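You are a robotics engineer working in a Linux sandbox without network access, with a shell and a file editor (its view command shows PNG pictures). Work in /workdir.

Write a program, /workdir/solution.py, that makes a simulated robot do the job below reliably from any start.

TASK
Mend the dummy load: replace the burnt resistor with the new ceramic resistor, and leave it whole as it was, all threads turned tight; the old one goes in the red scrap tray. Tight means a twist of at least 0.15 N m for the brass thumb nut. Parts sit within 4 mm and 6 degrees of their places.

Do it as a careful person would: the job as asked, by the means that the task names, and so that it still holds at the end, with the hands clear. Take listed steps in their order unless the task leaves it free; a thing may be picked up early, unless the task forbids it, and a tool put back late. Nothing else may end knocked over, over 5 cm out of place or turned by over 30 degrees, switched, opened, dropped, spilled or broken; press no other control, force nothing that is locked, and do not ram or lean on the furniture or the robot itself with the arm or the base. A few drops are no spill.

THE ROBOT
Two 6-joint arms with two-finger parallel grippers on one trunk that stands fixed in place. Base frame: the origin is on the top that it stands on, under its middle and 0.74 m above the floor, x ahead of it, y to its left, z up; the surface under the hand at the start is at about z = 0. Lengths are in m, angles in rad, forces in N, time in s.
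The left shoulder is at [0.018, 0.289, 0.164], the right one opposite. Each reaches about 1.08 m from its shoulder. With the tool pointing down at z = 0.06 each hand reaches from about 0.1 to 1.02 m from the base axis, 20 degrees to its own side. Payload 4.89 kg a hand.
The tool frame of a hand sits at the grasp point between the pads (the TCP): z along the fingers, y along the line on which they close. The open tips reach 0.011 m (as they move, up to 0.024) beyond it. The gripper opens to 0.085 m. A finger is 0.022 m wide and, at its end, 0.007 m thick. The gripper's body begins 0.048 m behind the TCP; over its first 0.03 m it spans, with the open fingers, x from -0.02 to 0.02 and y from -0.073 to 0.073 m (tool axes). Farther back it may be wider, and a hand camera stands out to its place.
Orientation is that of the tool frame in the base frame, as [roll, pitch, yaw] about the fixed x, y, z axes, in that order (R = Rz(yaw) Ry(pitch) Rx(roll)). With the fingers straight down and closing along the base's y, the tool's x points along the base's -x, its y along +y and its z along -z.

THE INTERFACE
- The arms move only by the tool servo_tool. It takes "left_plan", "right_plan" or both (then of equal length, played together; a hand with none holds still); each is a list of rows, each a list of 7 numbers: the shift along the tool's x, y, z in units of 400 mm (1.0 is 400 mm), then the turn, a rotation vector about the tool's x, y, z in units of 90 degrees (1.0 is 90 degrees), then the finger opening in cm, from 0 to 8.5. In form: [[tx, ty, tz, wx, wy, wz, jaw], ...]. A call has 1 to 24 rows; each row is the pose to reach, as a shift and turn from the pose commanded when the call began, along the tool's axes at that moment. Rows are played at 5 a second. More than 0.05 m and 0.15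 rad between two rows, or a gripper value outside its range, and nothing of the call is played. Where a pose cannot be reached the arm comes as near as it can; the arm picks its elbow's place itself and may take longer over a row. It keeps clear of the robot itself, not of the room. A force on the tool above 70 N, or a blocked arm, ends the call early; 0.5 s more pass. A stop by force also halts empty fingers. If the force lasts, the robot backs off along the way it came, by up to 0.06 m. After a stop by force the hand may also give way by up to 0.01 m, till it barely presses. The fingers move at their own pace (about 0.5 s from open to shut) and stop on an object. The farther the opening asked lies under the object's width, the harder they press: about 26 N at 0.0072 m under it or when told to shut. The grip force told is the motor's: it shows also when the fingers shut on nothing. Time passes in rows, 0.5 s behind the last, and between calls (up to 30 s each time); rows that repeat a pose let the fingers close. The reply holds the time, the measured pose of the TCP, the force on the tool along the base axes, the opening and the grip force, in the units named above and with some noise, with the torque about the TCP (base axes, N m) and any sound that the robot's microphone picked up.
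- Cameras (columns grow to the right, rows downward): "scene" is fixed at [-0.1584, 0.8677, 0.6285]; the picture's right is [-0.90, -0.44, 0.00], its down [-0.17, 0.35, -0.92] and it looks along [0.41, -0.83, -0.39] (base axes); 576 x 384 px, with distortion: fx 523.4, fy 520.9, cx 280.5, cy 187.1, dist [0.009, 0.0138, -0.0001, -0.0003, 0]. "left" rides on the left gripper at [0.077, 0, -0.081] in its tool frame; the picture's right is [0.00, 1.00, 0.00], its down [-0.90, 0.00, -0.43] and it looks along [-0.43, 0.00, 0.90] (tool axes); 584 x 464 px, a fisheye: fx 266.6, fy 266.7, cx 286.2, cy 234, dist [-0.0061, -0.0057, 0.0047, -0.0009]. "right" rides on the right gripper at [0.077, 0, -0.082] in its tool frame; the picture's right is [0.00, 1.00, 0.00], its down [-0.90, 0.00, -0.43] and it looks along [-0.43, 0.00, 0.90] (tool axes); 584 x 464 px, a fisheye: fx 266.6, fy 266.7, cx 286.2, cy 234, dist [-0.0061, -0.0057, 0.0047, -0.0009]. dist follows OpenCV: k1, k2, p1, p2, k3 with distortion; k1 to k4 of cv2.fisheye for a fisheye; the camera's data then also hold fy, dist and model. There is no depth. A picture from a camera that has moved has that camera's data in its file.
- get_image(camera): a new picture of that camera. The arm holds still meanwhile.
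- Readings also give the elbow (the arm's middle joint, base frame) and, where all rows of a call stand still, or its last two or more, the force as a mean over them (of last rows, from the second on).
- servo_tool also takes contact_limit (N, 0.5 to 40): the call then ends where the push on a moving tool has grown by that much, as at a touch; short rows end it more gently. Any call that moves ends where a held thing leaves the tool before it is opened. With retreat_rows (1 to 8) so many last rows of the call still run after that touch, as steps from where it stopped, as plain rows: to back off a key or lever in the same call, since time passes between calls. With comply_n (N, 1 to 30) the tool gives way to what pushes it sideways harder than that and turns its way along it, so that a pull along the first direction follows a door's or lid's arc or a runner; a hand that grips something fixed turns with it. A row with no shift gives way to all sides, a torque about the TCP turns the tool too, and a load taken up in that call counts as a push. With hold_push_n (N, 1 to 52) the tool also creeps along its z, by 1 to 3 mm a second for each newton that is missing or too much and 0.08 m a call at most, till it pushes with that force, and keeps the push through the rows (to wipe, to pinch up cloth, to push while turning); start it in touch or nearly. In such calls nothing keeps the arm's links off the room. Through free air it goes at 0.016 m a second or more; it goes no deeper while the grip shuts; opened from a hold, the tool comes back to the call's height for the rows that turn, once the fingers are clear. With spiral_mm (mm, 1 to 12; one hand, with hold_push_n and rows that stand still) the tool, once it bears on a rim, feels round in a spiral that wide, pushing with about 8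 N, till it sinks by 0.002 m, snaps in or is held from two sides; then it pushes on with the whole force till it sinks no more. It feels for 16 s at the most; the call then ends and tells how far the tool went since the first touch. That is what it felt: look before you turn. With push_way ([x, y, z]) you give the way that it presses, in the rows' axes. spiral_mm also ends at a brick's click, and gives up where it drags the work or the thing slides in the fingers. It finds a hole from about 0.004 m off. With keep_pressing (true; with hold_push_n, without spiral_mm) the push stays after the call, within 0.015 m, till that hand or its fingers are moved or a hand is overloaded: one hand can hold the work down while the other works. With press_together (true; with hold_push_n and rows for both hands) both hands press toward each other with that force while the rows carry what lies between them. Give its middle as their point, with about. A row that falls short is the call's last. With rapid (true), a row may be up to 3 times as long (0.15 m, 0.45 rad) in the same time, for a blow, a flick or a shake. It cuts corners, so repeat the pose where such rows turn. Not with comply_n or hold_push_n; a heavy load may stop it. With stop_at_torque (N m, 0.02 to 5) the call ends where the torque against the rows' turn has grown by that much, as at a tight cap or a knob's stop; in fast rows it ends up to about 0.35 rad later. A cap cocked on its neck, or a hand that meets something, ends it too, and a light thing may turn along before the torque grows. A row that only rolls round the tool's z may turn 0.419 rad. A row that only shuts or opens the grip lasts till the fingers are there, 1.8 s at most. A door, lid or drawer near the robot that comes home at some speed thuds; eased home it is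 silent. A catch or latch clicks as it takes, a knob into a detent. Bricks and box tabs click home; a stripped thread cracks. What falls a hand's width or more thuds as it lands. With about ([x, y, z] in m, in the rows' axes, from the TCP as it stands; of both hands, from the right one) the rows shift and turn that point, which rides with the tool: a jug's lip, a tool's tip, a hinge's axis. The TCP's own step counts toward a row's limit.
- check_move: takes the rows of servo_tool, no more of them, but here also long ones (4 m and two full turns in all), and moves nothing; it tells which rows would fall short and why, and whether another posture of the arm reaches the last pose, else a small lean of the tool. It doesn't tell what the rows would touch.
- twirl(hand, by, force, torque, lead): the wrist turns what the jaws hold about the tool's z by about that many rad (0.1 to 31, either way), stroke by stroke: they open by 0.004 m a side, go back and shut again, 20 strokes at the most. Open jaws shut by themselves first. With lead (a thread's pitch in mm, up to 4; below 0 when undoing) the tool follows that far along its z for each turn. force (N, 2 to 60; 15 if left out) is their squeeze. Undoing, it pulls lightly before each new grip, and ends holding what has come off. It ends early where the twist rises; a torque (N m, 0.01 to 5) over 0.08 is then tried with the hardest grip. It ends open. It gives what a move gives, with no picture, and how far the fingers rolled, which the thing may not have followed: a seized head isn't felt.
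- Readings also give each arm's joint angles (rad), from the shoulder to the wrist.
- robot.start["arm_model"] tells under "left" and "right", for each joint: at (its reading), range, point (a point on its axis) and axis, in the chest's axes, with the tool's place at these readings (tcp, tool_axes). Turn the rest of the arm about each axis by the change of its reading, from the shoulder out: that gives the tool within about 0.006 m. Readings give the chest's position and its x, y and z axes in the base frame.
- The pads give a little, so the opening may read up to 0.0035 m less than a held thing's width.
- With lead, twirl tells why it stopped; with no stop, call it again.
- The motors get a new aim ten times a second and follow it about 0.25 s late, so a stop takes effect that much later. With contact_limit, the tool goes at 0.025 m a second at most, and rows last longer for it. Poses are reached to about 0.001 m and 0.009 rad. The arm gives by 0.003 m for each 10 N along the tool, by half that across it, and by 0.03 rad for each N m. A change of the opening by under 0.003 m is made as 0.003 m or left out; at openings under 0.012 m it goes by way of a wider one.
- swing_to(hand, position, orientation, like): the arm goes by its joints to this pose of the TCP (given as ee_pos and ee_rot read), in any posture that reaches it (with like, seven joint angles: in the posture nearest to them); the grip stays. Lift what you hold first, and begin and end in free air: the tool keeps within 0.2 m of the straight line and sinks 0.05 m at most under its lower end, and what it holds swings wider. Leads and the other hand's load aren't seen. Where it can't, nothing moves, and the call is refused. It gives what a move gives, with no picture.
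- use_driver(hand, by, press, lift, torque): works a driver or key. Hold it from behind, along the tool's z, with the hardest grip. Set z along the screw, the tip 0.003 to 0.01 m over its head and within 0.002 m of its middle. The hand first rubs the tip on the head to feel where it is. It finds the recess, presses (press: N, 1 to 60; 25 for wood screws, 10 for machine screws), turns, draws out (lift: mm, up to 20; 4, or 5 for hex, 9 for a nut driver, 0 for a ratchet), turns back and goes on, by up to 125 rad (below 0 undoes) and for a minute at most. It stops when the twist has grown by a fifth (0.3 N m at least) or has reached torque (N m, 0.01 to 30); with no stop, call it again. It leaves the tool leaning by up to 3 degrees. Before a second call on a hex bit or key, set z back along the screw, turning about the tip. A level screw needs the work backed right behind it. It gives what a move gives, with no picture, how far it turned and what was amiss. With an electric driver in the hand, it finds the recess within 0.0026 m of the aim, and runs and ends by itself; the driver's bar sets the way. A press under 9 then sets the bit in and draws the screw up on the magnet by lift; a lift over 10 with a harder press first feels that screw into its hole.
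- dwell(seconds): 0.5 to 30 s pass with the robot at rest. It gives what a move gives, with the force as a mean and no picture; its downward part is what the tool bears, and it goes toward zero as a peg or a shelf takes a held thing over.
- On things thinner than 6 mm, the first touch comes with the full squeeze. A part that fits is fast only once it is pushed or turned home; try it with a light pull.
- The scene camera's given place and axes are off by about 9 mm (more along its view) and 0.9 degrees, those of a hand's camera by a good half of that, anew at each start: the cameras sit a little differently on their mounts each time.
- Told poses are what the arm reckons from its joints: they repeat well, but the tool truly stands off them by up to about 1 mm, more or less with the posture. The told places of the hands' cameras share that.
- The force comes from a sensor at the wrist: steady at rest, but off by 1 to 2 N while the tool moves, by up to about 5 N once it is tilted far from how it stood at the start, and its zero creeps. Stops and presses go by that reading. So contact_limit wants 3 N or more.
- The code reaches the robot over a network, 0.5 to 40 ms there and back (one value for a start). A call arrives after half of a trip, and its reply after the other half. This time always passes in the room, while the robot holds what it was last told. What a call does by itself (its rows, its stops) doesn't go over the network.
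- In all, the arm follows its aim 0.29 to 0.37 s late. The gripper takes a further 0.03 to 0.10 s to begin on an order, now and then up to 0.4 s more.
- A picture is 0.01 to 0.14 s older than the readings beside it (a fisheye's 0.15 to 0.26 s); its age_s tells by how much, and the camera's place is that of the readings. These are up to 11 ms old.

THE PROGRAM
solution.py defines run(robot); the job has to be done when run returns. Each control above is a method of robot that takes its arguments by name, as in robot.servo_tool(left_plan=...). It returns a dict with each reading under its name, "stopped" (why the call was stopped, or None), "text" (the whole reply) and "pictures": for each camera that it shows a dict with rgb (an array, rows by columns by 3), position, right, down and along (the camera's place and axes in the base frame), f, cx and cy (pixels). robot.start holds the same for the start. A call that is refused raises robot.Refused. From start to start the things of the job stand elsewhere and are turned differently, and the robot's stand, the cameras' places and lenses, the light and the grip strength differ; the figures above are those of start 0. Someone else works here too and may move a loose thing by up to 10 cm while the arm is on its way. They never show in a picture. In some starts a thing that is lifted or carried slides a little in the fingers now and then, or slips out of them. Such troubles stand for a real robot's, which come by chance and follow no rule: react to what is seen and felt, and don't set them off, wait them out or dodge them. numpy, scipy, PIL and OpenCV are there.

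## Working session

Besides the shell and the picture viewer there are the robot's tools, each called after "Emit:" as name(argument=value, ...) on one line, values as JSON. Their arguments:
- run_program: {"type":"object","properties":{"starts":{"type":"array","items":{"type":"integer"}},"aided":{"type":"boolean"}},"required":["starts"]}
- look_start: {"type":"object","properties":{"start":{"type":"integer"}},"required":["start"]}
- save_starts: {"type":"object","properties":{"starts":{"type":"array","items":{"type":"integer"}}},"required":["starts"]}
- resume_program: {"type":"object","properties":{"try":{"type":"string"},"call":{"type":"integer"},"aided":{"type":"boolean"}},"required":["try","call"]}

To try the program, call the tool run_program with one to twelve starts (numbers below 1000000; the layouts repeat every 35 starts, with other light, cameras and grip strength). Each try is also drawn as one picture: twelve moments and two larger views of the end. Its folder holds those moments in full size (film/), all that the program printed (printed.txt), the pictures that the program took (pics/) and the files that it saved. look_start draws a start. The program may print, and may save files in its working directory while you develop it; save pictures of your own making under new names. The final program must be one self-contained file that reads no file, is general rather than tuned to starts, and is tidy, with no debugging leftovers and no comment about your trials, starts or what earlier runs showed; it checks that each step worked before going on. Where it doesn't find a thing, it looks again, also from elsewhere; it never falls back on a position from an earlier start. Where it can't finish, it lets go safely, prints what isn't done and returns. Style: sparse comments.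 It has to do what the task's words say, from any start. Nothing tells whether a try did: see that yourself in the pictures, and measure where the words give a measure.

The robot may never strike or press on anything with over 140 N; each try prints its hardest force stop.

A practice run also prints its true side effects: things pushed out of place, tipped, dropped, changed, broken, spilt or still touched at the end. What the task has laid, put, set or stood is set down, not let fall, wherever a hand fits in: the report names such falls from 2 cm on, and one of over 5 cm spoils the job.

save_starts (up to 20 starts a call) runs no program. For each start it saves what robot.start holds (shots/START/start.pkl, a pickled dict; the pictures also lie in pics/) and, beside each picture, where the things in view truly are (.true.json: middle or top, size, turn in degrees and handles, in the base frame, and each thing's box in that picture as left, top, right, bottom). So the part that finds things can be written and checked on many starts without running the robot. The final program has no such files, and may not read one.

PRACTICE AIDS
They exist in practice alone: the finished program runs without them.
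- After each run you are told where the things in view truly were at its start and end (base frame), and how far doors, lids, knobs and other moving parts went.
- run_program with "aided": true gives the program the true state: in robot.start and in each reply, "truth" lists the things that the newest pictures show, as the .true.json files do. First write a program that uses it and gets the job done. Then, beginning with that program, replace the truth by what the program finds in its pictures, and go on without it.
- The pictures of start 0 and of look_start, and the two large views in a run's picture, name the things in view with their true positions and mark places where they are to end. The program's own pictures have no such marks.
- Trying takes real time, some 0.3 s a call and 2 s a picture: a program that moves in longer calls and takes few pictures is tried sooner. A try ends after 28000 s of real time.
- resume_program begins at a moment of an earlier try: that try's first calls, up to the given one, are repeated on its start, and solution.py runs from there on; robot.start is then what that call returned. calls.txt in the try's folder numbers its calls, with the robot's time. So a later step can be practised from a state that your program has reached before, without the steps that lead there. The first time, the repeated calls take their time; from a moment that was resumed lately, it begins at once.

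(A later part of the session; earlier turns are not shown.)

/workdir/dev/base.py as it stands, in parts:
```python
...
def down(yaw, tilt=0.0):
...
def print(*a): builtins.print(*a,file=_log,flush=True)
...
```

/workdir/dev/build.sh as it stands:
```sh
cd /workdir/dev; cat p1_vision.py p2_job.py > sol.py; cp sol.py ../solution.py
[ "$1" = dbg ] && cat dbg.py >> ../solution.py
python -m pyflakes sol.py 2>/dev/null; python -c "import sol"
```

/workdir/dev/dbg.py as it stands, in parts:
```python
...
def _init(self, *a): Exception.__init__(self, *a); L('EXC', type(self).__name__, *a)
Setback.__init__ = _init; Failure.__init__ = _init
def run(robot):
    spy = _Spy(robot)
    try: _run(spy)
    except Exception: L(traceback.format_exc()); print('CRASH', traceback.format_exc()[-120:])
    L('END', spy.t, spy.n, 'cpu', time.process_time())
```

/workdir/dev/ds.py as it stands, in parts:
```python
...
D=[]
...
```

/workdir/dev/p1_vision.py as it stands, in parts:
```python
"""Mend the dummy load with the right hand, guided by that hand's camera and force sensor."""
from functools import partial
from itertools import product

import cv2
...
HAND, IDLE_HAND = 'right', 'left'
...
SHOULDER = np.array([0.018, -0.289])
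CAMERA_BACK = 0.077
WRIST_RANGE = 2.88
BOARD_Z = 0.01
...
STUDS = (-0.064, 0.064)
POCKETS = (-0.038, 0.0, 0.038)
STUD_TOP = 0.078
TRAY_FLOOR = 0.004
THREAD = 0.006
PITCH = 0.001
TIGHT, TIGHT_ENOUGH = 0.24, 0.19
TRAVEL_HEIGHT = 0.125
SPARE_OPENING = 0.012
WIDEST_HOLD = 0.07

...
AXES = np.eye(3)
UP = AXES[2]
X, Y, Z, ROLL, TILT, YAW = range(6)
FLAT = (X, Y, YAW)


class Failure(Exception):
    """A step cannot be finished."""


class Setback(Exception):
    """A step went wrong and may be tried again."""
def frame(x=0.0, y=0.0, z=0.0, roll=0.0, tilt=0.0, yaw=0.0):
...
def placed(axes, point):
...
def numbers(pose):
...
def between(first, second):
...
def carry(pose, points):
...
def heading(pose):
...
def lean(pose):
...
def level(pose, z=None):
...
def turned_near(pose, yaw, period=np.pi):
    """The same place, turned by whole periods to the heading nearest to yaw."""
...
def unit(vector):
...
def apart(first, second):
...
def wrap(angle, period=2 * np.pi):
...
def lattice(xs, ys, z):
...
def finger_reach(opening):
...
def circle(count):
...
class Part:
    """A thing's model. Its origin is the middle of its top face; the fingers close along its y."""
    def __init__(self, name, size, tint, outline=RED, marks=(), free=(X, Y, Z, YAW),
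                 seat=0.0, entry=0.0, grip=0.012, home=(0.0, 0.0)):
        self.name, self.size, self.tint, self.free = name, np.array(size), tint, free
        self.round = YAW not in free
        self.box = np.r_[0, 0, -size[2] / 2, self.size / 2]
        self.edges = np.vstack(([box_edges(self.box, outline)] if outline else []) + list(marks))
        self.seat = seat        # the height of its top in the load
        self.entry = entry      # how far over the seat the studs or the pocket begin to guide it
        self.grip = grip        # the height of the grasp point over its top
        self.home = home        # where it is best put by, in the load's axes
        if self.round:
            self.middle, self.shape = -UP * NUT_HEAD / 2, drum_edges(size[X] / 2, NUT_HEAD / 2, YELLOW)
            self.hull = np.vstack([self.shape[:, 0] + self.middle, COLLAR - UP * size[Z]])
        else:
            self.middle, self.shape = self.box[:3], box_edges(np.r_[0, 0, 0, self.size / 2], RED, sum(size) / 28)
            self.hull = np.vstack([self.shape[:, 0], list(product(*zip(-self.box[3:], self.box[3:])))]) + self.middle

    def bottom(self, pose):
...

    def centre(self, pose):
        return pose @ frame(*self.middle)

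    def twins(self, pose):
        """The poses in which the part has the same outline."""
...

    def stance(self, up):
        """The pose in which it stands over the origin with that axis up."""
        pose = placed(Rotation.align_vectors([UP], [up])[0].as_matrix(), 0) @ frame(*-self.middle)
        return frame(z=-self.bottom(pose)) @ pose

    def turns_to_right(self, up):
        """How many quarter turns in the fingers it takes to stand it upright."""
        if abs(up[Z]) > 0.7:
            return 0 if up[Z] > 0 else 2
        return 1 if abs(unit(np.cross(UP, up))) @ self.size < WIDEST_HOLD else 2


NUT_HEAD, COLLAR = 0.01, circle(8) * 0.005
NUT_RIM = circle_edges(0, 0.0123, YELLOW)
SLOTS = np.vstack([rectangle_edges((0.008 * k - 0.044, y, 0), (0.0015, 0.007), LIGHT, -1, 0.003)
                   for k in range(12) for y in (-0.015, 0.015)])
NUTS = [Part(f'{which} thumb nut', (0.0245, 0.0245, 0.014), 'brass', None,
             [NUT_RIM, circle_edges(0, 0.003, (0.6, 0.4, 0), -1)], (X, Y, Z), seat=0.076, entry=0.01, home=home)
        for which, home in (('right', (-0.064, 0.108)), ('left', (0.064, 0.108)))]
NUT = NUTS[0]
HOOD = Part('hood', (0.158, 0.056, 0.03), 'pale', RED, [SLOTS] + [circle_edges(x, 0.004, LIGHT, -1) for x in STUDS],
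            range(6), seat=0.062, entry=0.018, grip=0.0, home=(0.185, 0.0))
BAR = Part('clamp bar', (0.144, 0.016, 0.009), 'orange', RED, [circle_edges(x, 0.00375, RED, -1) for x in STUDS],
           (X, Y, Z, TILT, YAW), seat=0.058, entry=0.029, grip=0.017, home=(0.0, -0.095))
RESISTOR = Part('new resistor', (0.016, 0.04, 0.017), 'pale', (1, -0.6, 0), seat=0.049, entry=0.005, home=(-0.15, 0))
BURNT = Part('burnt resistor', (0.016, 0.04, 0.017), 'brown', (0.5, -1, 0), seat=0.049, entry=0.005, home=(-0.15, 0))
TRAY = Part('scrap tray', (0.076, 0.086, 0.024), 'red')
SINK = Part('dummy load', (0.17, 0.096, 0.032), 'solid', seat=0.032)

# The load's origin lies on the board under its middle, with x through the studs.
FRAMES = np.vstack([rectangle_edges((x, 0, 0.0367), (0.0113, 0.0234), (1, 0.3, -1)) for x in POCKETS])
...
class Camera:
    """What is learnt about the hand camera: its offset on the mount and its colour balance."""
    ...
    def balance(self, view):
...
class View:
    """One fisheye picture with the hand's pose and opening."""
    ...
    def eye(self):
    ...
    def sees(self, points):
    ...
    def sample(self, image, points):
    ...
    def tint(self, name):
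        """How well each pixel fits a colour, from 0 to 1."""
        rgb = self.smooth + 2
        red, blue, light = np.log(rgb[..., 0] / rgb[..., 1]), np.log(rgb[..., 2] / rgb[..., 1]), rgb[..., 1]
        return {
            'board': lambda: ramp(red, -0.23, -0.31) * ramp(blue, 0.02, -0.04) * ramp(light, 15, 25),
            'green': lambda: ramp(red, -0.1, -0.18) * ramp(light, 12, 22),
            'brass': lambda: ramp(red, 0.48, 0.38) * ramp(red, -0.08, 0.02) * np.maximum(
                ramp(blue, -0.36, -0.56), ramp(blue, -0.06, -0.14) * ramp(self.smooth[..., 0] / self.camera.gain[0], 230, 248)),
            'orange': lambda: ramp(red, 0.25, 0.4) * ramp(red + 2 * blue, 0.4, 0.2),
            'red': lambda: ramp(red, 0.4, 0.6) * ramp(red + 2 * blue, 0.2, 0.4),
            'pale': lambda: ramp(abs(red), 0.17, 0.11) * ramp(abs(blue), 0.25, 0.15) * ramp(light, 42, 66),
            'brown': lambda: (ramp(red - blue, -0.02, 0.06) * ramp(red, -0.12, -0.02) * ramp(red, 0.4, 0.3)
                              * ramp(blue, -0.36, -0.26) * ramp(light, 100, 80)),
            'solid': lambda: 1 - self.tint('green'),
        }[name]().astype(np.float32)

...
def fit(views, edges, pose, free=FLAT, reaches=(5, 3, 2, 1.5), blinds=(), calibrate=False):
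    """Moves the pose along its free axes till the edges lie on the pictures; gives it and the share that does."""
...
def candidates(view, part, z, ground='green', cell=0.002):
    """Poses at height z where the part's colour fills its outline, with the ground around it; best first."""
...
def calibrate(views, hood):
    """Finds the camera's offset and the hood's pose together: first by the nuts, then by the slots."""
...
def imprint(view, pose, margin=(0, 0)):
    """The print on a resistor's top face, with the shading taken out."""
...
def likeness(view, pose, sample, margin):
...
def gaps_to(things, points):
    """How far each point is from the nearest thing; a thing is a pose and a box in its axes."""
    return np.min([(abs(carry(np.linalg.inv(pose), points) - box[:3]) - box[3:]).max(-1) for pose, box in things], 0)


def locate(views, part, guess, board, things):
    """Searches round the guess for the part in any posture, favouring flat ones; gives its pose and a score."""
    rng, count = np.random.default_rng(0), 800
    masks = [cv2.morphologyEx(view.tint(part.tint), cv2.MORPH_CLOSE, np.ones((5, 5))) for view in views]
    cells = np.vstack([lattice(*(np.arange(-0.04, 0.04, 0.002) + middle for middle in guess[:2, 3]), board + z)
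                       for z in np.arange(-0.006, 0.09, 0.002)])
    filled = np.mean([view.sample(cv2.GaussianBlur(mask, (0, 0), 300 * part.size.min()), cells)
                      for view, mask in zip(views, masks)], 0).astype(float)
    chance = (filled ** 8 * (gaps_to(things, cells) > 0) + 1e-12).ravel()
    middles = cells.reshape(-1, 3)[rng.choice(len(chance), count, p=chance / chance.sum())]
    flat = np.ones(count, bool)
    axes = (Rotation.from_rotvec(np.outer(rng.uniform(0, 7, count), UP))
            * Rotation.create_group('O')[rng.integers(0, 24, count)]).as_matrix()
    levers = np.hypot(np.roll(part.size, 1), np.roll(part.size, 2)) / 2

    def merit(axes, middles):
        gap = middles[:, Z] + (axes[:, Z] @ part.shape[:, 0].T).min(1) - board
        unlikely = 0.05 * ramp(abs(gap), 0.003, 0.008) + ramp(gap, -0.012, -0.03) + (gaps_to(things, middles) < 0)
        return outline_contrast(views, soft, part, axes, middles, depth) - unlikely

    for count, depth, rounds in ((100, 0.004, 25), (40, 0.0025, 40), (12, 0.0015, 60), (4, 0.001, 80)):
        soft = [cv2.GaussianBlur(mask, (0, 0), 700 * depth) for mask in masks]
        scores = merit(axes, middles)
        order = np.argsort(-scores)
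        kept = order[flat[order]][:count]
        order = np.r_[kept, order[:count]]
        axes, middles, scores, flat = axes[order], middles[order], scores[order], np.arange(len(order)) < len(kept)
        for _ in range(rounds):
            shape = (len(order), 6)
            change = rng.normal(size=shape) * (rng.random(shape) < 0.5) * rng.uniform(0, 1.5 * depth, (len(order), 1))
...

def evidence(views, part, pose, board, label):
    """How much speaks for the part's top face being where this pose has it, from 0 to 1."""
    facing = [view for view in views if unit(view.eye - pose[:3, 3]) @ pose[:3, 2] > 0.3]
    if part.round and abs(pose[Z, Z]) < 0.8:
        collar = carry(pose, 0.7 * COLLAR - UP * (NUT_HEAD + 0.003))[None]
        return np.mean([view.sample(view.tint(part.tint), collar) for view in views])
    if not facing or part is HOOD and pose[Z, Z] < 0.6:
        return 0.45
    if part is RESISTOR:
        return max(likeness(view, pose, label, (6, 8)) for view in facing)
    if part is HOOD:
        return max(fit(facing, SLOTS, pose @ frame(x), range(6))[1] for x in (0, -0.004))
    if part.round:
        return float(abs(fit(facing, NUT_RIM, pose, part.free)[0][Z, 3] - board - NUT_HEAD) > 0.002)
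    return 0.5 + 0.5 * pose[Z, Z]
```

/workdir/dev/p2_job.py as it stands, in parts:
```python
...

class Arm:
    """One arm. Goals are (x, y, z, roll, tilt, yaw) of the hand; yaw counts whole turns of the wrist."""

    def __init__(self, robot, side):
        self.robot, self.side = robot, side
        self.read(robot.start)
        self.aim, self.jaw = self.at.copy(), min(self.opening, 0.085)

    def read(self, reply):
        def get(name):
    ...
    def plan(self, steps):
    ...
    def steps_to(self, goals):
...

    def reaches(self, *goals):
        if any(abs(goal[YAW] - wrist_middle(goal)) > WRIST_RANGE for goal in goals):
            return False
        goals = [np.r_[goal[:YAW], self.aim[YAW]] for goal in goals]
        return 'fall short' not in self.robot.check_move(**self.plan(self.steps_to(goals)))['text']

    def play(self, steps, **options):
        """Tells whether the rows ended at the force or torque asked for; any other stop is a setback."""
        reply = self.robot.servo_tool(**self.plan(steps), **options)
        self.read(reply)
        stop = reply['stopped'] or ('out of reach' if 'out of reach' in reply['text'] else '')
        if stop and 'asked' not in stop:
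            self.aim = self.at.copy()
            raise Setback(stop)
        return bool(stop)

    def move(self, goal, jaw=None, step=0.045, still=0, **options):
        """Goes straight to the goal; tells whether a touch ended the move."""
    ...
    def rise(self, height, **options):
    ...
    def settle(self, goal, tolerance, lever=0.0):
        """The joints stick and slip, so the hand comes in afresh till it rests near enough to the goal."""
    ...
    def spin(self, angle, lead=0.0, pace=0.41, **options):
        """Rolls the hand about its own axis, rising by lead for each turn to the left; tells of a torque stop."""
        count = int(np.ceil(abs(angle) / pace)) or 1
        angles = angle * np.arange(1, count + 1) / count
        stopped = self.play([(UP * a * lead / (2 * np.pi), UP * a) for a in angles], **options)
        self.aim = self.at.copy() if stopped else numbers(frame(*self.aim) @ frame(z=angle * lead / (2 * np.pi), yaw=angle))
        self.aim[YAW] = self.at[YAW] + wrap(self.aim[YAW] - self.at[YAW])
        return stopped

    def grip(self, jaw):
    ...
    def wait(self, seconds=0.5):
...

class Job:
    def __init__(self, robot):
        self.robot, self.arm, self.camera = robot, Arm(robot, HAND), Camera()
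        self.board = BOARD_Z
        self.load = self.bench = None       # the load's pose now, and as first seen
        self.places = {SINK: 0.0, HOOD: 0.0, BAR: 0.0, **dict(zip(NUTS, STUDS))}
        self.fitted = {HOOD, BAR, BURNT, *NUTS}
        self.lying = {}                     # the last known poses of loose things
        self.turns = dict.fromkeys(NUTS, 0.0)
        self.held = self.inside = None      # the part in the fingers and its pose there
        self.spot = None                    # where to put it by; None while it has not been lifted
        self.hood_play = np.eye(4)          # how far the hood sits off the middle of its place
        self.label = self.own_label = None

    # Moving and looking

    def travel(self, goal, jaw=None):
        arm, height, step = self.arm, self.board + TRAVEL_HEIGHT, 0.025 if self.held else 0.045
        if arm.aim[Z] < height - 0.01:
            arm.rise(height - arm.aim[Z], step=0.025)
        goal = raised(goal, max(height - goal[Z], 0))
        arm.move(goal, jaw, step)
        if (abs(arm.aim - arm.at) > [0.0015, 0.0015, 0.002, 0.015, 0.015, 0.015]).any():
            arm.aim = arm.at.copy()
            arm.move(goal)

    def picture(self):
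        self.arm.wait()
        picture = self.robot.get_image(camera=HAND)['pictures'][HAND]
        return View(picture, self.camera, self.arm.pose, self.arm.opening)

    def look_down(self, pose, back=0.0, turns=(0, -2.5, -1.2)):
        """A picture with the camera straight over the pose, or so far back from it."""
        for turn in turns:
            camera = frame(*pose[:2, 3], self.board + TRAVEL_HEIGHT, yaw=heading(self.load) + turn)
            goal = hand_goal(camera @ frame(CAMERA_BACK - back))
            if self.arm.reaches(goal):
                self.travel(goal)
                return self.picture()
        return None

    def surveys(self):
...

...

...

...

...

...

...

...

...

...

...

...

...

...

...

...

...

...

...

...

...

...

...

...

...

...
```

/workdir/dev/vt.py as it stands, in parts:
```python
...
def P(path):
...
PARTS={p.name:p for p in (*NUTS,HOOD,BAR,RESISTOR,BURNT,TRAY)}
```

```bash
cd /workdir/dev; cat > fp.py <<'E'
from ds import *
import sys, multiprocessing
def job(i):
    d = D[i]; views = [P(p) for p in d['pics']]
    if len(views) < 3: return []
    L = views[0].d['load']; board=L[2,3]; out=[]
    things = [(L @ frame(x, 0, 0.049), RESISTOR.box) for x in POCKETS]+[(L@frame(z=.032),SINK.box),(L,np.array((0, 0, 0.02, 0.104, 0.013, 0.012)))]
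    for part in (NUT,HOOD,BAR,RESISTOR,BURNT):
        if part.tint==PARTS[d['name']].tint and part is not RESISTOR or part is PARTS[d['name']]: continue
        pose,s=locate(views,part,frame(*d['o']['centre']),board,things)
        c=part.centre(pose)[:3,3]
        near=min((o for o in views[0].truth if 'centre' in o and 'board' not in o['name']),key=lambda o:np.linalg.norm(c-o['centre']))
        out.append((part.name,round(s,2),i,near['name'][:12],int(1000*np.linalg.norm(c-near['centre']))))
    return out
if __name__=='__main__':
    cv2.setNumThreads(1)
    with multiprocessing.Pool(2) as pool: R=sum(pool.map(job,range(0,60,2)),[])
    for n in sorted({r[0] for r in R}): print(n,[r[1:] for r in sorted((r for r in R if r[0]==n and r[4]>5),key=lambda r:-r[1])[:6]])
E
OMP_NUM_THREADS=1 python fp.py; sed -i 's/ramp(light, 42, 66)/ramp(light, 36, 54)/' p1_vision.py;  OMP_NUM_THREADS=1 python loc2.py 'hood|new' 2>&1 | sed 's/  */ /g; s/ ev.*//'
```

```text
burnt resistor [(np.float64(0.47), 46, 'burnt resist', 8), (np.float64(0.13), 26, 'burnt resist', 19), (np.float64(0.04), 32, 'brass thumb ', 33), (np.float64(0.01), 44, 'brass thumb ', 44), (np.float64(-0.02), 20, 'orange clamp', 69), (np.float64(-0.07), 24, 'red scrap tr', 42)]
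clamp bar [(np.float64(0.41), 58, 'ceramic resi', 14), (np.float64(-0.12), 56, 'brass thumb ', 91), (np.float64(-0.14), 8, 'orange clamp', 24), (np.float64(-0.21), 30, 'brass thumb ', 74), (np.float64(-0.22), 18, 'red scrap tr', 41), (np.float64(-0.22), 22, 'red scrap tr', 38)]
hood [(np.float64(0.07), 50, 'finned heat ', 43), (np.float64(-0.05), 56, 'finned heat ', 57), (np.float64(-0.1), 46, 'ceramic resi', 45), (np.float64(-0.15), 6, 'ceramic resi', 77), (np.float64(-0.19), 42, 'finned heat ', 43), (np.float64(-0.2), 24, 'finned heat ', 72)]
new resistor [(np.float64(0.4), 46, 'ceramic resi', 14), (np.float64(0.3), 50, 'brass thumb ', 56), (np.float64(0.29), 28, 'grey vented ', 62), (np.float64(0.29), 58, 'grey vented ', 25), (np.float64(0.26), 48, 'grey vented ', 72), (np.float64(0.25), 2, 'grey vented ', 23)]
right thumb nut [(np.float64(-0.07), 28, 'finned heat ', 32), (np.float64(-0.07), 46, 'ceramic resi', 16), (np.float64(-0.08), 26, 'burnt resist', 20), (np.float64(-0.16), 30, 'brass thumb ', 34), (np.float64(-0.23), 58, 'burnt resist', 20), (np.float64(-0.26), 54, 'brass thumb ', 54)]
2 hood s=0.50 err [-0.4 -1.1 -2.3] tilt 180/162
8 hood s=0.53 err [-0.3 0.3 -2.3] tilt 180/180
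14 hood s=0.54 err [-0.4 -0.4 -2.3] tilt 180/180
20 hood s=0.56 err [-0.1 0.5 -2.4] tilt 180/180
26 hood s=0.71 err [ 0.8 0.7 -0.1] tilt 0/0
33 hood s=0.29 err [1. 1.8 3.5] tilt 0/30
36 hood s=0.44 err [-0.4 -0.3 -3. ] tilt 180/180
40 hood s=0.43 err [-0. 0.2 -2.5] tilt 180/180
45 hood s=0.42 err [-0.3 0. -3. ] tilt 180/161
49 hood s=0.73 err [ 0.2 0.5 -0.6] tilt 27/26
52 hood s=0.69 err [-0.3 -0.6 -1.1] tilt 0/0
58 hood s=0.68 err [ 1. 0.4 -0.7] tilt 0/0
5 new resis s=0.57 err [-0.2 -0.3 1. ] tilt 0/0
11 new resis s=0.63 err [-1.2 0.4 2.2] tilt 90/90
17 new resis s=0.70 err [-0.6 0.5 0.8] tilt 90/90
23 new resis s=0.65 err [-0.1 0.6 1.5] tilt 90/90
29 new resis s=0.67 err [1. 0.5 0.7] tilt 0/0
30 new resis s=0.72 err [0.4 0.9 1. ] tilt 0/0
55 new resis s=0.55 err [-0.4 0.2 1.2] tilt 0/5
```

```bash
cd /workdir/dev; python - <<'E'
s=open('p1_vision.py').read()
a="    for count, depth, rounds in ((100, 0.004, 25), (40, 0.0025, 40), (12, 0.0015, 60), (4, 0.001, 80)):\n"
assert a in s
s=s.replace(a,"    for count, depth, rounds in zip((100, 60, 30, 12, 4), np.geomspace(part.size.min() / 3, 0.001, 5), range(25, 80, 12)):\n")
open('p1_vision.py','w').write(s)
E
cat > rep.py <<'E'
from ds import *
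import sys, multiprocessing
def job(a):
    i,k=a; d = D[i]; part = PARTS[d['name']]; o = d['o']; views = [P(p) for p in d['pics']]
    if len(views)<3: return (i,0,0,0)
    L = views[0].d['load']; things = [(L @ frame(x, 0, 0.049), RESISTOR.box) for x in POCKETS]+[(L@frame(z=.032),SINK.box)]
    pose, s = locate(views, part, frame(*np.array(o['centre']) + np.random.default_rng(100*i+k).normal(size=3) * 0.012), L[2,3], things)
    return i,round(float(s),2),round(float(np.linalg.norm(carry(pose, part.box[:3])-o['centre'])*1000)),round(np.degrees(lean(pose)))%90
if __name__=='__main__':
    cv2.setNumThreads(1)
    with multiprocessing.Pool(2) as pool: R=pool.map(job,[(i,k) for i in range(60) for k in range(4)])
    for i in range(60):
        r=[x[1:] for x in R if x[0]==i]
        if max(x[0] for x in r)-min(x[0] for x in r)>0.03 or max(x[1] for x in r)>4.5 or i in (33,49): print(i,D[i]['name'],r)
E
time OMP_NUM_THREADS=1 python rep.py
```

```text
13 left thumb nut [(0.64, 5, 0), (0.63, 1, 0), (0.64, 5, 0), (0.64, 1, 0)]
18 right thumb nut [(0.65, 1, 0), (0.65, 5, 0), (0.65, 5, 0), (0.65, 1, 0)]
19 left thumb nut [(0.67, 1, 0), (0.67, 1, 0), (0.67, 5, 0), (0.67, 4, 0)]
33 hood [(0.7, 2, 60), (0.7, 2, 30), (0.7, 2, 30), (0.7, 2, 61)]
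34 right thumb nut [(0.62, 1, 0), (0.61, 5, 0), (0.61, 1, 0), (0.61, 5, 0)]
44 left thumb nut [(0.61, 4, 0), (0.61, 2, 0), (0.61, 5, 0), (0.61, 4, 0)]
48 left thumb nut [(0.71, 5, 0), (0.71, 5, 0), (0.71, 1, 0), (0.71, 1, 0)]
49 hood [(0.74, 1, 63), (0.74, 1, 64), (0.75, 1, 63), (0.75, 1, 63)]
real	3m35.700s
user	6m44.816s
sys	0m9.653s
```

```bash
cd /workdir/dev; python - <<'E'
s=open('p1_vision.py').read()
def rep(a,b):
    global s
    assert s.count(a)==1,a
    s=s.replace(a,b)
rep("from functools import partial\nfrom itertools import product\n","from collections import namedtuple\nfrom functools import lru_cache, partial\nfrom itertools import chain, islice, product\n")
rep("TRAVEL_HEIGHT = 0.125\n","")
rep("PITCH = 0.001\n","PITCH = 0.001\nNUT_HEAD = 0.01\n")
rep("""class Failure(Exception):
    \"\"\"A step cannot be finished.\"\"\"


""","")
rep("""FLAT = (X, Y, YAW)
""","""FLAT = (X, Y, YAW)

# A way to hold a part: the hand's pose in the part's axes, the width held, and the part's pose when it is put down.
Hold = namedtuple('Hold', 'grasp width stance')
""")
rep("NUT_HEAD, COLLAR = 0.01, circle(8) * 0.005\n","")
rep("COLLAR - UP * size[Z]","circle(8) * 0.006 - UP * size[Z]")
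rep("""        self.box = np.r_[0, 0, -size[2] / 2, self.size / 2]
""","""        self.box = np.r_[0, 0, -size[2] / 2, self.size / 2]
        self.boxes = np.array(boxes or [self.box])
""")
rep("grip=0.012, home=(0.0, 0.0)):","grip=0.012, home=(0.0, 0.0), boxes=()):")
rep("""        self.home = home        # where it is best put by, in the load's axes
""","""        self.home = home        # where it is best put by, in the load's axes
        self.hold = Hold(frame(z=grip), size[Y], frame(z=size[Z]))
""")
a=s.index("    def stance("); b=s.index("    def turns_to_right")
s=s[:a]+'''    def stance(self, up, closing):
        """The pose in which it stands over the origin with one axis up and another along y."""
        pose = placed([np.cross(closing, up), closing, up], 0) @ frame(*-self.middle)
        return frame(z=-self.bottom(pose)) @ pose

'''+s[b:]
rep("""    def centre(self, pose):""","""    def top(self, pose):
        return carry(pose, self.hull)[:, Z].max()

    def centre(self, pose):""")
rep("""TRAY = Part('scrap tray', (0.076, 0.086, 0.024), 'red')
SINK = Part('dummy load', (0.17, 0.096, 0.032), 'solid', seat=0.032)
""","""SOUND = Part('sound resistor', RESISTOR.size, 'pale')
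TRAY = Part('scrap tray', (0.076, 0.086, 0.024), 'red', boxes=[
    wall for k in (-1, 1) for wall in ((0.036 * k, 0, -0.012, 0.002, 0.043, 0.012),
                                       (0, 0.041 * k, -0.012, 0.038, 0.002, 0.012))])
SINK = Part('dummy load', (0.17, 0.096, 0.032), 'solid', seat=0.032, boxes=[
    (0, 0, -0.016, 0.085, 0.048, 0.016), (0, 0, 0.002, 0.05, 0.024, 0.0025),
    *[(x, 0, 0.023, 0.003, 0.003, 0.023) for x in STUDS]])
SOCKET = Part('socket', (0.208, 0.026, 0.024), 'pale', seat=0.032)
""")
rep("""    return np.min([(abs(carry(np.linalg.inv(pose), points) - box[:3]) - box[3:]).max(-1) for pose, box in things], 0)""",
"""    gaps = np.ones(np.shape(points)[:-1])
    for pose, box in things:
        gaps = np.minimum(gaps, (abs((points - pose[:3, 3]) @ pose[:3, :3] - box[:3]) - box[3:]).max(-1))
    return gaps""")
rep("def locate(views, part, guess, board, things):","def locate(views, part, guess, board, rivals):")
rep("(gaps_to(things, cells) > 0)","(gaps_to(rivals, cells) > 0)")
rep("(gaps_to(things, middles) < 0)","(gaps_to(rivals, middles) < 0)")
rep("    for count, depth, rounds in zip((100, 60, 30, 12, 4), np.geomspace(part.size.min() / 3, 0.001, 5), range(25, 80, 12)):\n",
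    "    depths = np.geomspace(part.size.min() / 3, 0.001, 5)\n    for count, depth, rounds in zip((100, 60, 30, 12, 4), depths, (25, 35, 50, 60, 75)):\n")
a=s.index("def evidence(")
s=s[:a]+'''def evidence(views, part, pose, board, label):
    """How much speaks for the part's top face being where this pose has it; 0.6 where nothing can be told."""
    if part not in (HOOD, RESISTOR, *NUTS):
        return pose[Z, Z]
    if part.round and abs(pose[Z, Z]) < 0.75:
        collar = carry(pose, circle(8) * 0.0035 - UP * (NUT_HEAD + 0.003))[None]
        return np.mean([view.sample(view.tint(part.tint), collar) for view in views])
    if pose[Z, Z] < 0.75:
        return 0.6
    if part is RESISTOR:
        return max(likeness(view, pose, label, (6, 8)) for view in views)
    if part is HOOD:
        return max(fit(views, SLOTS, pose @ frame(x), range(6))[1] for x in (0, -0.004))
    rim = fit(views, NUT_RIM, pose, part.free)[0]
    return float(abs(rim[Z, 3] - board - NUT_HEAD) > 0.002)
'''
open('p1_vision.py','w').write(s)

s=open('p2_job.py').read()
arm=s[s.index("class Arm:"):s.index("class Job:")]
head='''

@lru_cache(None)
def gripper_points(opening):
    """Points on the outside of the fingers, the gripper's body and its camera, in hand axes."""
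    tip, half = finger_reach(opening), opening / 2
    points = [lattice(np.linspace(-0.1, -0.04, 5), np.linspace(-0.02, 0.02, 4), 0.058),
              lattice([-0.02, 0, 0.02], np.linspace(-0.04, 0.04, 7), 0.048)]
    for height in np.arange(0, 0.081, 0.008):
        thick = np.interp(height, [0.018, 0.03, 0.045, 0.075], [0.008, 0.018, 0.033, 0.05])
        wide = np.interp(height, [0.025, 0.06], [0.011, 0.02])
        ys = np.linspace(half, min(half + thick, 0.073), 4)
        points.append(lattice(np.linspace(-wide, wide, 5), np.r_[ys, -ys], height - tip))
    return np.vstack([grid.reshape(-1, 3) for grid in points])


def wrist_points(hand):
    """The middles of the wrist's housings."""
    column = carry(hand, np.outer([0.12, 0.18, 0.242], UP))
    across = frame(yaw=wrist_middle(column[-1]))[:3, Y]
    bend = column[-1] + 0.1 * unit(np.cross(hand[:3, Z], across))
    return np.vstack([column, bend, bend - 0.127 * across])


def lowest(hand, opening):
    return (gripper_points(opening) @ hand[Z, :3]).min() + hand[Z, 3]


def way_out(hand):
    """The steepest way up between the pads."""
    return unit(UP - hand[:3, Y] * hand[Z, Y])


def wrist_middle(point):
    return np.arctan2(*(np.asarray(point[:2]) - SHOULDER)[::-1])


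def hand_goal(pose):
    goal, middle = numbers(pose), wrist_middle(pose[:2, 3])
    goal[YAW] = middle + wrap(goal[YAW] - middle)
    return goal


def raised(goal, height, way=UP):
    return np.asarray(goal) + np.r_[height * way, 0, 0, 0]


def strain(hand):
    """How awkward the hand's lean is; it leans best with its camera up."""
    return lean(hand) ** 2 * (2 if hand[Z, X] > 0.01 else 1) + 2 * hand[Z, Y] ** 2


def closing_axes(part, pose):
    """The lines in the part's axes along which it can be gripped, each with its width there."""
    if part.round:
        level_line = np.arctan2(pose[Z, X], -pose[Z, Y]) if abs(pose[Z, Z]) < 0.99 else 0.0
        lines = [(line, part.size[Y]) for line in carry(frame(yaw=level_line), circle(12))]
        lines += [(way * UP, part.size[Z]) for way in (1, -1)]
    else:
        lines = [(way * axis, width) for axis, width in zip(AXES, part.size) for way in (1, -1)]
    return [(line, width) for line, width in lines if width < WIDEST_HOLD and abs(pose[Z, :3] @ line) < 0.65]


def holds(part, pose, floor):
    """All ways to take a part that lies anyhow and to put it down flat again, each with its cost."""
    pad_points = [(0, 0.007), (0, 0.004), (0, 0.002), (0.005, 0.005), (-0.005, 0.005), (0.007, 0.003), (-0.007, 0.003)]
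    pad_points += [(0, -0.002)] * int(part.size.min() > 0.015)
    length = AXES[part.size.argmax()] * (part.size.max() / 2 - 0.012)
    for closing, width in closing_axes(part, pose):
        ahead = unit(np.cross(closing, pose[Z, :3]))
        upright = np.c_[ahead, closing, np.cross(ahead, closing)]
        first = AXES[X] if abs(closing[Z]) > 0.5 else UP
        ups = [way * axis for axis in (first, np.cross(first, closing)) for way in (1, -1)]
        stances = [part.stance(up, closing) for up in ups]
        stances = [stance for stance in stances if part.top(stance) < 6 * part.size.min()]
        shifts = (0,) if part.round or abs(length @ closing) > 0 else (0, 0.5, -0.5, 1, -1)
        for shift, tilt, (aside, deep) in product(shifts, np.radians(np.arange(-60, 61, 15)), pad_points):
            grasp = placed(upright, part.middle + shift * length) @ frame(tilt=tilt)
            grasp = grasp @ placed(AXES, (-aside, 0, finger_reach(width) - deep))
            if lowest(pose @ grasp, width) < floor + 0.001:
                continue
            cost = strain(pose @ grasp) + 0.5 * abs(shift) + 60 * (0.007 - deep) + 20 * abs(aside)
            for stance in stances:
                if lean(stance @ grasp) < 1.2 and lowest(stance @ grasp, width) > 0.0005:
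                    yield cost + strain(stance @ grasp), Hold(grasp, width, stance)


'''
def rep2(a,b):
    global arm
    assert arm.count(a)==1,a
    arm=arm.replace(a,b)
a=arm.index("    def reaches("); b=arm.index("    def play(")
arm=arm[:a]+'''    def reaches(self, goals):
        if abs(goals[-1][YAW] - wrist_middle(goals[-1])) > WRIST_RANGE:
            return False
        path = [self.aim]
        for goal in goals:
            path += list(np.linspace(path[-1], goal, int(abs(goal[YAW] - path[-1][YAW]) / 1.5) + 2)[1:])
        return 'fall short' not in self.robot.check_move(**self.plan(self.steps_to(path[1:])))['text']

'''+arm[b:]
rep2("""        self.aim = self.at.copy() if stopped else numbers(frame(*self.aim) @ frame(z=angle * lead / (2 * np.pi), yaw=angle))
""","""        end = frame(*self.aim) @ frame(z=angle * lead / (2 * np.pi), yaw=angle)
        self.aim = self.at.copy() if stopped else numbers(end)
""")
job=r'''class Job:
    def __init__(self, robot):
        self.robot, self.arm, self.camera = robot, Arm(robot, HAND), Camera()
        self.board = BOARD_Z
        self.load = self.bench = None       # the load's pose now, and as first seen
        self.places = {SINK: 0.0, SOCKET: 0.0, HOOD: 0.0, BAR: 0.0, **dict(zip(NUTS, STUDS))}
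        self.fitted = {SINK, SOCKET, HOOD, BAR, BURNT, *NUTS}
        self.lying = {}                     # the last known poses of loose things
        self.turns = dict.fromkeys(NUTS, 0.0)
        self.held = self.inside = None      # the part in the fingers and its pose there
        self.carrying = None                # how it is held, once it has been lifted
        self.hood_play = np.eye(4)          # how far the hood sits off the middle of its place
        self.label = self.own_label = None

    # What is known of the bench

    def seat(self, part):
        return self.load @ frame(self.places[part], 0, part.seat)

    def sound_resistors(self):
        return [self.load @ frame(x, 0, RESISTOR.seat) for x in POCKETS if x != self.places.get(BURNT)]

    def on_load(self, pose):
        return (abs(between(self.load, pose)[:2, 3]) < [0.104, 0.05]).all()

    def on_bench(self, pose):
        x, y = between(self.bench, pose)[:2, 3]
        return abs(x) < 0.45 and -0.16 < y < 0.26

    def on_board(self, part, pose):
        return abs(part.bottom(pose) - self.board) < 0.004

    def things(self, part, tint=None):
        """The boxes of all known things but the part, or of those of one colour."""
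        known = [(other, self.seat(other)) for other in self.places if other in self.fitted]
        known += [(SOUND, pose) for pose in self.sound_resistors()] + list(self.lying.items())
        return [(pose, box) for other, pose in known if other is not part and tint in (None, other.tint)
                for box in other.boxes]

    def rivals(self, part):
        """The known things that could be mistaken for the part."""
        return [] if part is HOOD else self.things(part, part.tint)

    def clearance(self, hand, opening, things):
        """The least gap between the hand and the things or the leaflet that leans behind the board."""
        def gap(points):
            leaflet = carry(np.linalg.inv(self.bench), points) @ [0, 0.89, 0.45] + 0.14
            return min(gaps_to(things, points).min(), leaflet.min())

        wrist = wrist_points(hand)
        return min(gap(carry(hand, gripper_points(opening))), min(gap(wrist), wrist[:, Z].min() - self.board) - 0.05)

    def has_room(self, part, pose, hold, spare, margin):
        """Tells whether the open hand can come to the part, and go, without touching it or anything else."""
        things = self.things(part) + [(pose, part.box - [0, 0, 0, 0.004, 0.004, 0.004])]
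        hand = pose @ hold.grasp
        ways = [way_out(hand) * min(height, 0.03) + UP * max(height - 0.03, 0) for height in (0, 0.015, 0.03, 0.06)]
        return all(self.clearance(placed(AXES, way) @ hand, hold.width + spare, things) > margin for way in ways)

    # Moving and looking

    def route(self, goal):
        """Waypoints to over the goal: up, upright, across, and leaning as the goal does."""
        arm, hang = self.arm, 0.03
        if self.held and max(lean(self.inside), lean(arm.pose), lean(frame(*goal))) > 0.1:
            hang = max(hang, np.linalg.norm(carry(self.inside, self.held.hull), axis=1).max())
        tops = [part.top(pose) for part, pose in self.lying.items() if part is not self.held]
        height = max([self.board + STUD_TOP] + tops) + 0.017 + hang
        start, end = (raised(pose, max(height - pose[Z], 0)) for pose in (arm.aim, goal))
        upright, near, points = [1, 1, 1, 0, 0, 1], [0.01, 0.01, 0.01, 0.05, 0.05, 0.05], [arm.aim]
        for point in (start, start * upright, end * upright):
            if all((abs(point - other) > near).any() for other in (points[-1], end)):
                points.append(point)
        return points[1:] + [end]

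    def reaches(self, goal):
        return self.arm.reaches(self.route(goal) + [goal])

    def travel(self, goal, jaw=None):
        arm, route = self.arm, self.route(goal)
        for point in route:
            rising = np.linalg.norm((point - arm.aim)[:2]) < 0.001 and point is not route[-1]
            arm.move(point, None if rising else jaw, 0.025 if self.held or rising else 0.045)
        if (abs(arm.aim - arm.at) > [0.0015, 0.0015, 0.002, 0.015, 0.015, 0.015]).any():
            arm.aim = arm.at.copy()
            arm.move(route[-1])

    def picture(self):
        self.arm.wait()
        picture = self.robot.get_image(camera=HAND)['pictures'][HAND]
        return View(picture, self.camera, self.arm.pose, self.arm.opening)

    def look_from(self, goal):
        self.travel(goal, None if self.held else 0.085)
        return self.picture()

    def look_down(self, pose, back=0.0, aside=0.0):
        """A picture with the camera straight over the pose, or so far off it; None if the hand cannot get there."""
        for share, turn in product((1, 0.6), (0, -2.5, -1.2)):
            camera = frame(*pose[:2, 3], self.board + LOOK_HEIGHT, yaw=heading(self.load) + turn)
            hand = camera @ frame(CAMERA_BACK - share * back, share * aside)
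            if self.clearance(hand, 0.085, []) > 0.005 and self.reaches(hand_goal(hand)):
                return self.look_from(hand_goal(hand))
        return None

    def look_over(self, pose):
        view = self.look_down(pose)
        if view is None:
            raise Setback('a place cannot be looked at from above')
        return view

    def surveys(self):
        x, y = (0.33, 0.08) if self.bench is None else self.bench[:2, 3]
        for dx, dy, z, yaw in ((0.04, 0, 0.29, 0), (0.02, -0.2, 0.27, 0), (0.02, 0.2, 0.27, 0),
                               (-0.04, 0, 0.27, 1.5), (0.08, 0, 0.35, 0)):
            goal = np.array([x + dx, y + dy, self.board + z, 0, 0, yaw])
            if self.reaches(goal):
                yield self.look_from(goal)

    # Finding things

    def find_load(self):
        for view in self.surveys():
            self.camera.balance(view)
            view = View(view.picture, self.camera, view.hand, view.opening)
            nuts = [pose for pose, score in candidates(view, NUT, self.board + NUT.seat, None) if score > 0.5]
            for hood, _ in candidates(view, HOOD, self.board + HOOD.seat, None):
                if all(any(apart(nut, hood @ frame(x)) < 0.015 for nut in nuts) for x in STUDS):
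                    if self.calibrate_on(turned_near(hood, wrist_middle(hood[:2, 3]) + 0.5)):
                        return
        raise Setback('the dummy load was not found')

    def calibrate_on(self, hood):
        views = [self.look_from(hand_goal(hood @ frame(yaw=turn * np.pi / 2) @ frame(ahead, 0, height, tilt=tilt)))
                 for turn, ahead, height, tilt in ((-1, 0.05, 0.095, 0.35), (-1, 0.06, 0.065, 0), (-1, 0, 0.065, -0.45),
                                                   (1, 0.06, 0.065, 0), (0, 0, 0.065, 0), (0, 0.07, 0.065, 0))]
        hood, share = calibrate(views, hood)
        if share < 0.7:
            self.camera.offset = np.eye(4)
            return False
        self.load = self.bench = hood @ frame(z=-HOOD.seat)
        self.board = self.load[2, 3]
        return True

    def measure_load(self, view, guess):
        """The load's pose near the guess, by its hood or else by its pockets; None if it is not there."""
        if HOOD in self.fitted:
            inside = frame(z=HOOD.seat) @ self.hood_play
            hood, share = max((fit([view], HOOD.edges, guess @ inside @ frame(x)) for x in (0, -0.008, 0.008)),
                              key=lambda item: item[1])
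            return hood @ np.linalg.inv(inside) if share > 0.5 else None
        blinds = [RESISTOR.box + [x, 0, RESISTOR.seat, 0, 0, 0] for x in POCKETS]
        blinds += [BAR.box + [0, 0, BAR.seat, 0, 0, 0]] * (BAR in self.fitted)
        load, share = fit([view], FRAMES, guess, reaches=(8, 5, 3, 2, 1.5), blinds=blinds)
        return load if share > 0.65 else None

    def track_load(self):
        """Measures the load's place anew from above, and searches for it if it has gone."""
        for guess in chain([self.load], self.search(SINK)):
            guess = turned_near(level(guess, self.board), heading(self.load))
            view = self.look_down(guess)
            load = view and self.measure_load(view, guess)
            if load is not None:
                self.load = load
                return view
        raise Setback('the dummy load was lost from sight')

    def sightings(self, view, part):
        """Rough poses of what looks like the part, on the bench or on the load; the best first."""
        found, rivals = [], self.rivals(part)
        for rest in (0,) if part in (SINK, TRAY) else (0, SINK.seat + 0.01, HOOD.seat):
            for pose, score in candidates(view, part, self.board + rest + part.size[Z], None):
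                column = np.linspace(level(pose, self.board)[:3, 3], pose[:3, 3], 12)
                if self.on_bench(pose) and gaps_to(rivals, column).min() > 0.003:
                    if part is SINK or self.on_load(pose) == (rest > 0):
                        found.append((pose, score))
        return [pose for pose, _ in sorted(found, key=lambda item: -item[1])[:3]]

    def search(self, part):
        for view in self.surveys():
            yield from self.sightings(view, part)

    def inspect(self, part, guess):
        """The pose of the part if it lies near the guess, from pictures taken round it; else None."""
        views = [self.look_down(guess, *offset) for offset in ((0.02, 0.1), (0.09, 0), (0.02, -0.1), (0, 0))]
        views = [view for view in views if view]
        if len(views) < 2:
            return None
        pose, score = locate(views, part, guess, self.board, self.rivals(part))
        self.note(f'located {part.name} {score:.2f}', pose)
        if score < 0.35 or not self.on_bench(pose):
            return None
        pose = min(part.twins(pose), key=partial(turn_between, self.lying.get(part, pose)))
        pose = max(part.twins(pose), key=lambda twin: evidence(views, part, twin, self.board, self.label))
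        if self.on_board(part, pose):
            pose = frame(z=self.board - part.bottom(pose)) @ pose
        if lean(pose) < 0.01:
            fine, share = fit(views[-1:], part.edges, pose, (X, Y) if part.round else FLAT, (3, 2, 1.5))
            pose = fine if share > 0.5 else pose
        self.note('posture', pose)
        return pose

    def find(self, part):
        """Looks for a loose part where it was last known to be, then all over the bench."""
        guesses, tried = [], []
        if part in self.lying:
            last = part.centre(self.lying[part])
            view = self.look_down(last)
            near = [pose for pose in self.sightings(view, part) if apart(pose, last) < 0.15] if view else []
            guesses = near + [last]
        for guess in chain(guesses, self.search(part)):
            if all(apart(guess, other) > 0.025 for other in tried):
                tried.append(guess)
                pose = self.inspect(part, guess)
                if pose is not None:
                    self.lying[part] = pose
                    return pose
        raise Setback(f'the {part.name} was not found')

    def find_on_stud(self, nut):
        """Where the top of a nut on its stud is."""
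        for _ in range(2):
            guess = self.seat(nut) @ frame(z=np.clip(self.turns[nut] * PITCH, 0, THREAD))
            view = self.look_over(guess)
            for pose, _ in candidates(view, nut, guess[Z, 3], None):
                if apart(pose, guess) < 0.008:
                    pose, share = fit([view], NUT_RIM, pose, (X, Y), (8, 5, 3, 2))
                    if share > 0.6:
                        return pose[:3, 3].copy()
            self.track_load()
        if self.turns[nut] * PITCH > THREAD - PITCH:
            self.fitted.discard(nut)
        raise Setback(f'the {nut.name} is not on its stud')

    def bare_board(self, part):
        """A grid on the board in the bench's axes, and how much bare board there is round each of its points."""
        view = next(self.surveys())
        for other in {RESISTOR, TRAY} - self.fitted - {part}:
            for pose, score in candidates(view, other, self.board + other.size[Z])[:1]:
                if score > 0.5 and self.on_bench(pose) and not self.on_load(pose):
                    self.lying.setdefault(other, pose)
        grid = lattice(np.arange(-0.32, 0.32, CELL), np.arange(-0.2, 0.2, CELL), 0.0)
        points = carry(self.bench, grid)
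        bare = (view.sample(cv2.GaussianBlur(view.tint('board'), (0, 0), 1.5), points) > 0.5) & view.sees(points)
        return grid, cv2.distanceTransform(np.pad(bare, 1).astype(np.uint8), cv2.DIST_L2, 5)[1:-1, 1:-1] * CELL

    def spots(self, part, hold, grid, room):
        """Poses on bare board with room for the part and the hand, the nearest to the part's home first."""
        yaws, costs = np.arange(-5, 7) * np.pi / 6, []
        for yaw in yaws:
            cells = np.round(carry(frame(yaw=yaw) @ hold.stance, part.hull)[:, 1::-1] / CELL).astype(np.int32)
            span = abs(cells).max()
            footprint = cv2.fillConvexPoly(np.zeros((2 * span + 1,) * 2, np.uint8), cv2.convexHull(cells + span), 1)
            free = cv2.erode(room, footprint)[::2, ::2]
            wrist = (self.bench @ frame(yaw=yaw) @ hold.stance @ hold.grasp)[:2, Z]
            cost = np.linalg.norm(grid[::2, ::2, :2] - part.home, axis=-1) + 8 * np.maximum(0.02 - free, 0)
            costs.append(np.where(free > 0.005, cost + 0.03 * abs(yaw) + 0.2 * wrist @ [-0.5, 0.85], np.inf))
        costs, refused = np.array(costs), []
        for index in np.argsort(costs, axis=None)[:8000]:
            k, i, j = np.unravel_index(index, costs.shape)
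            if np.isinf(costs[k, i, j]) or len(refused) > 30:
                return
            pose = self.bench @ frame(*grid[2 * i, 2 * j], yaw=yaws[k]) @ hold.stance
            if all(abs(k - turn) > 1 or apart(pose, other) > 0.04 for turn, other in refused):
                if self.has_room(part, pose, hold, SPARE_OPENING, 0.006):
                    if self.reaches(hand_goal(pose @ hold.grasp)):
                        yield pose
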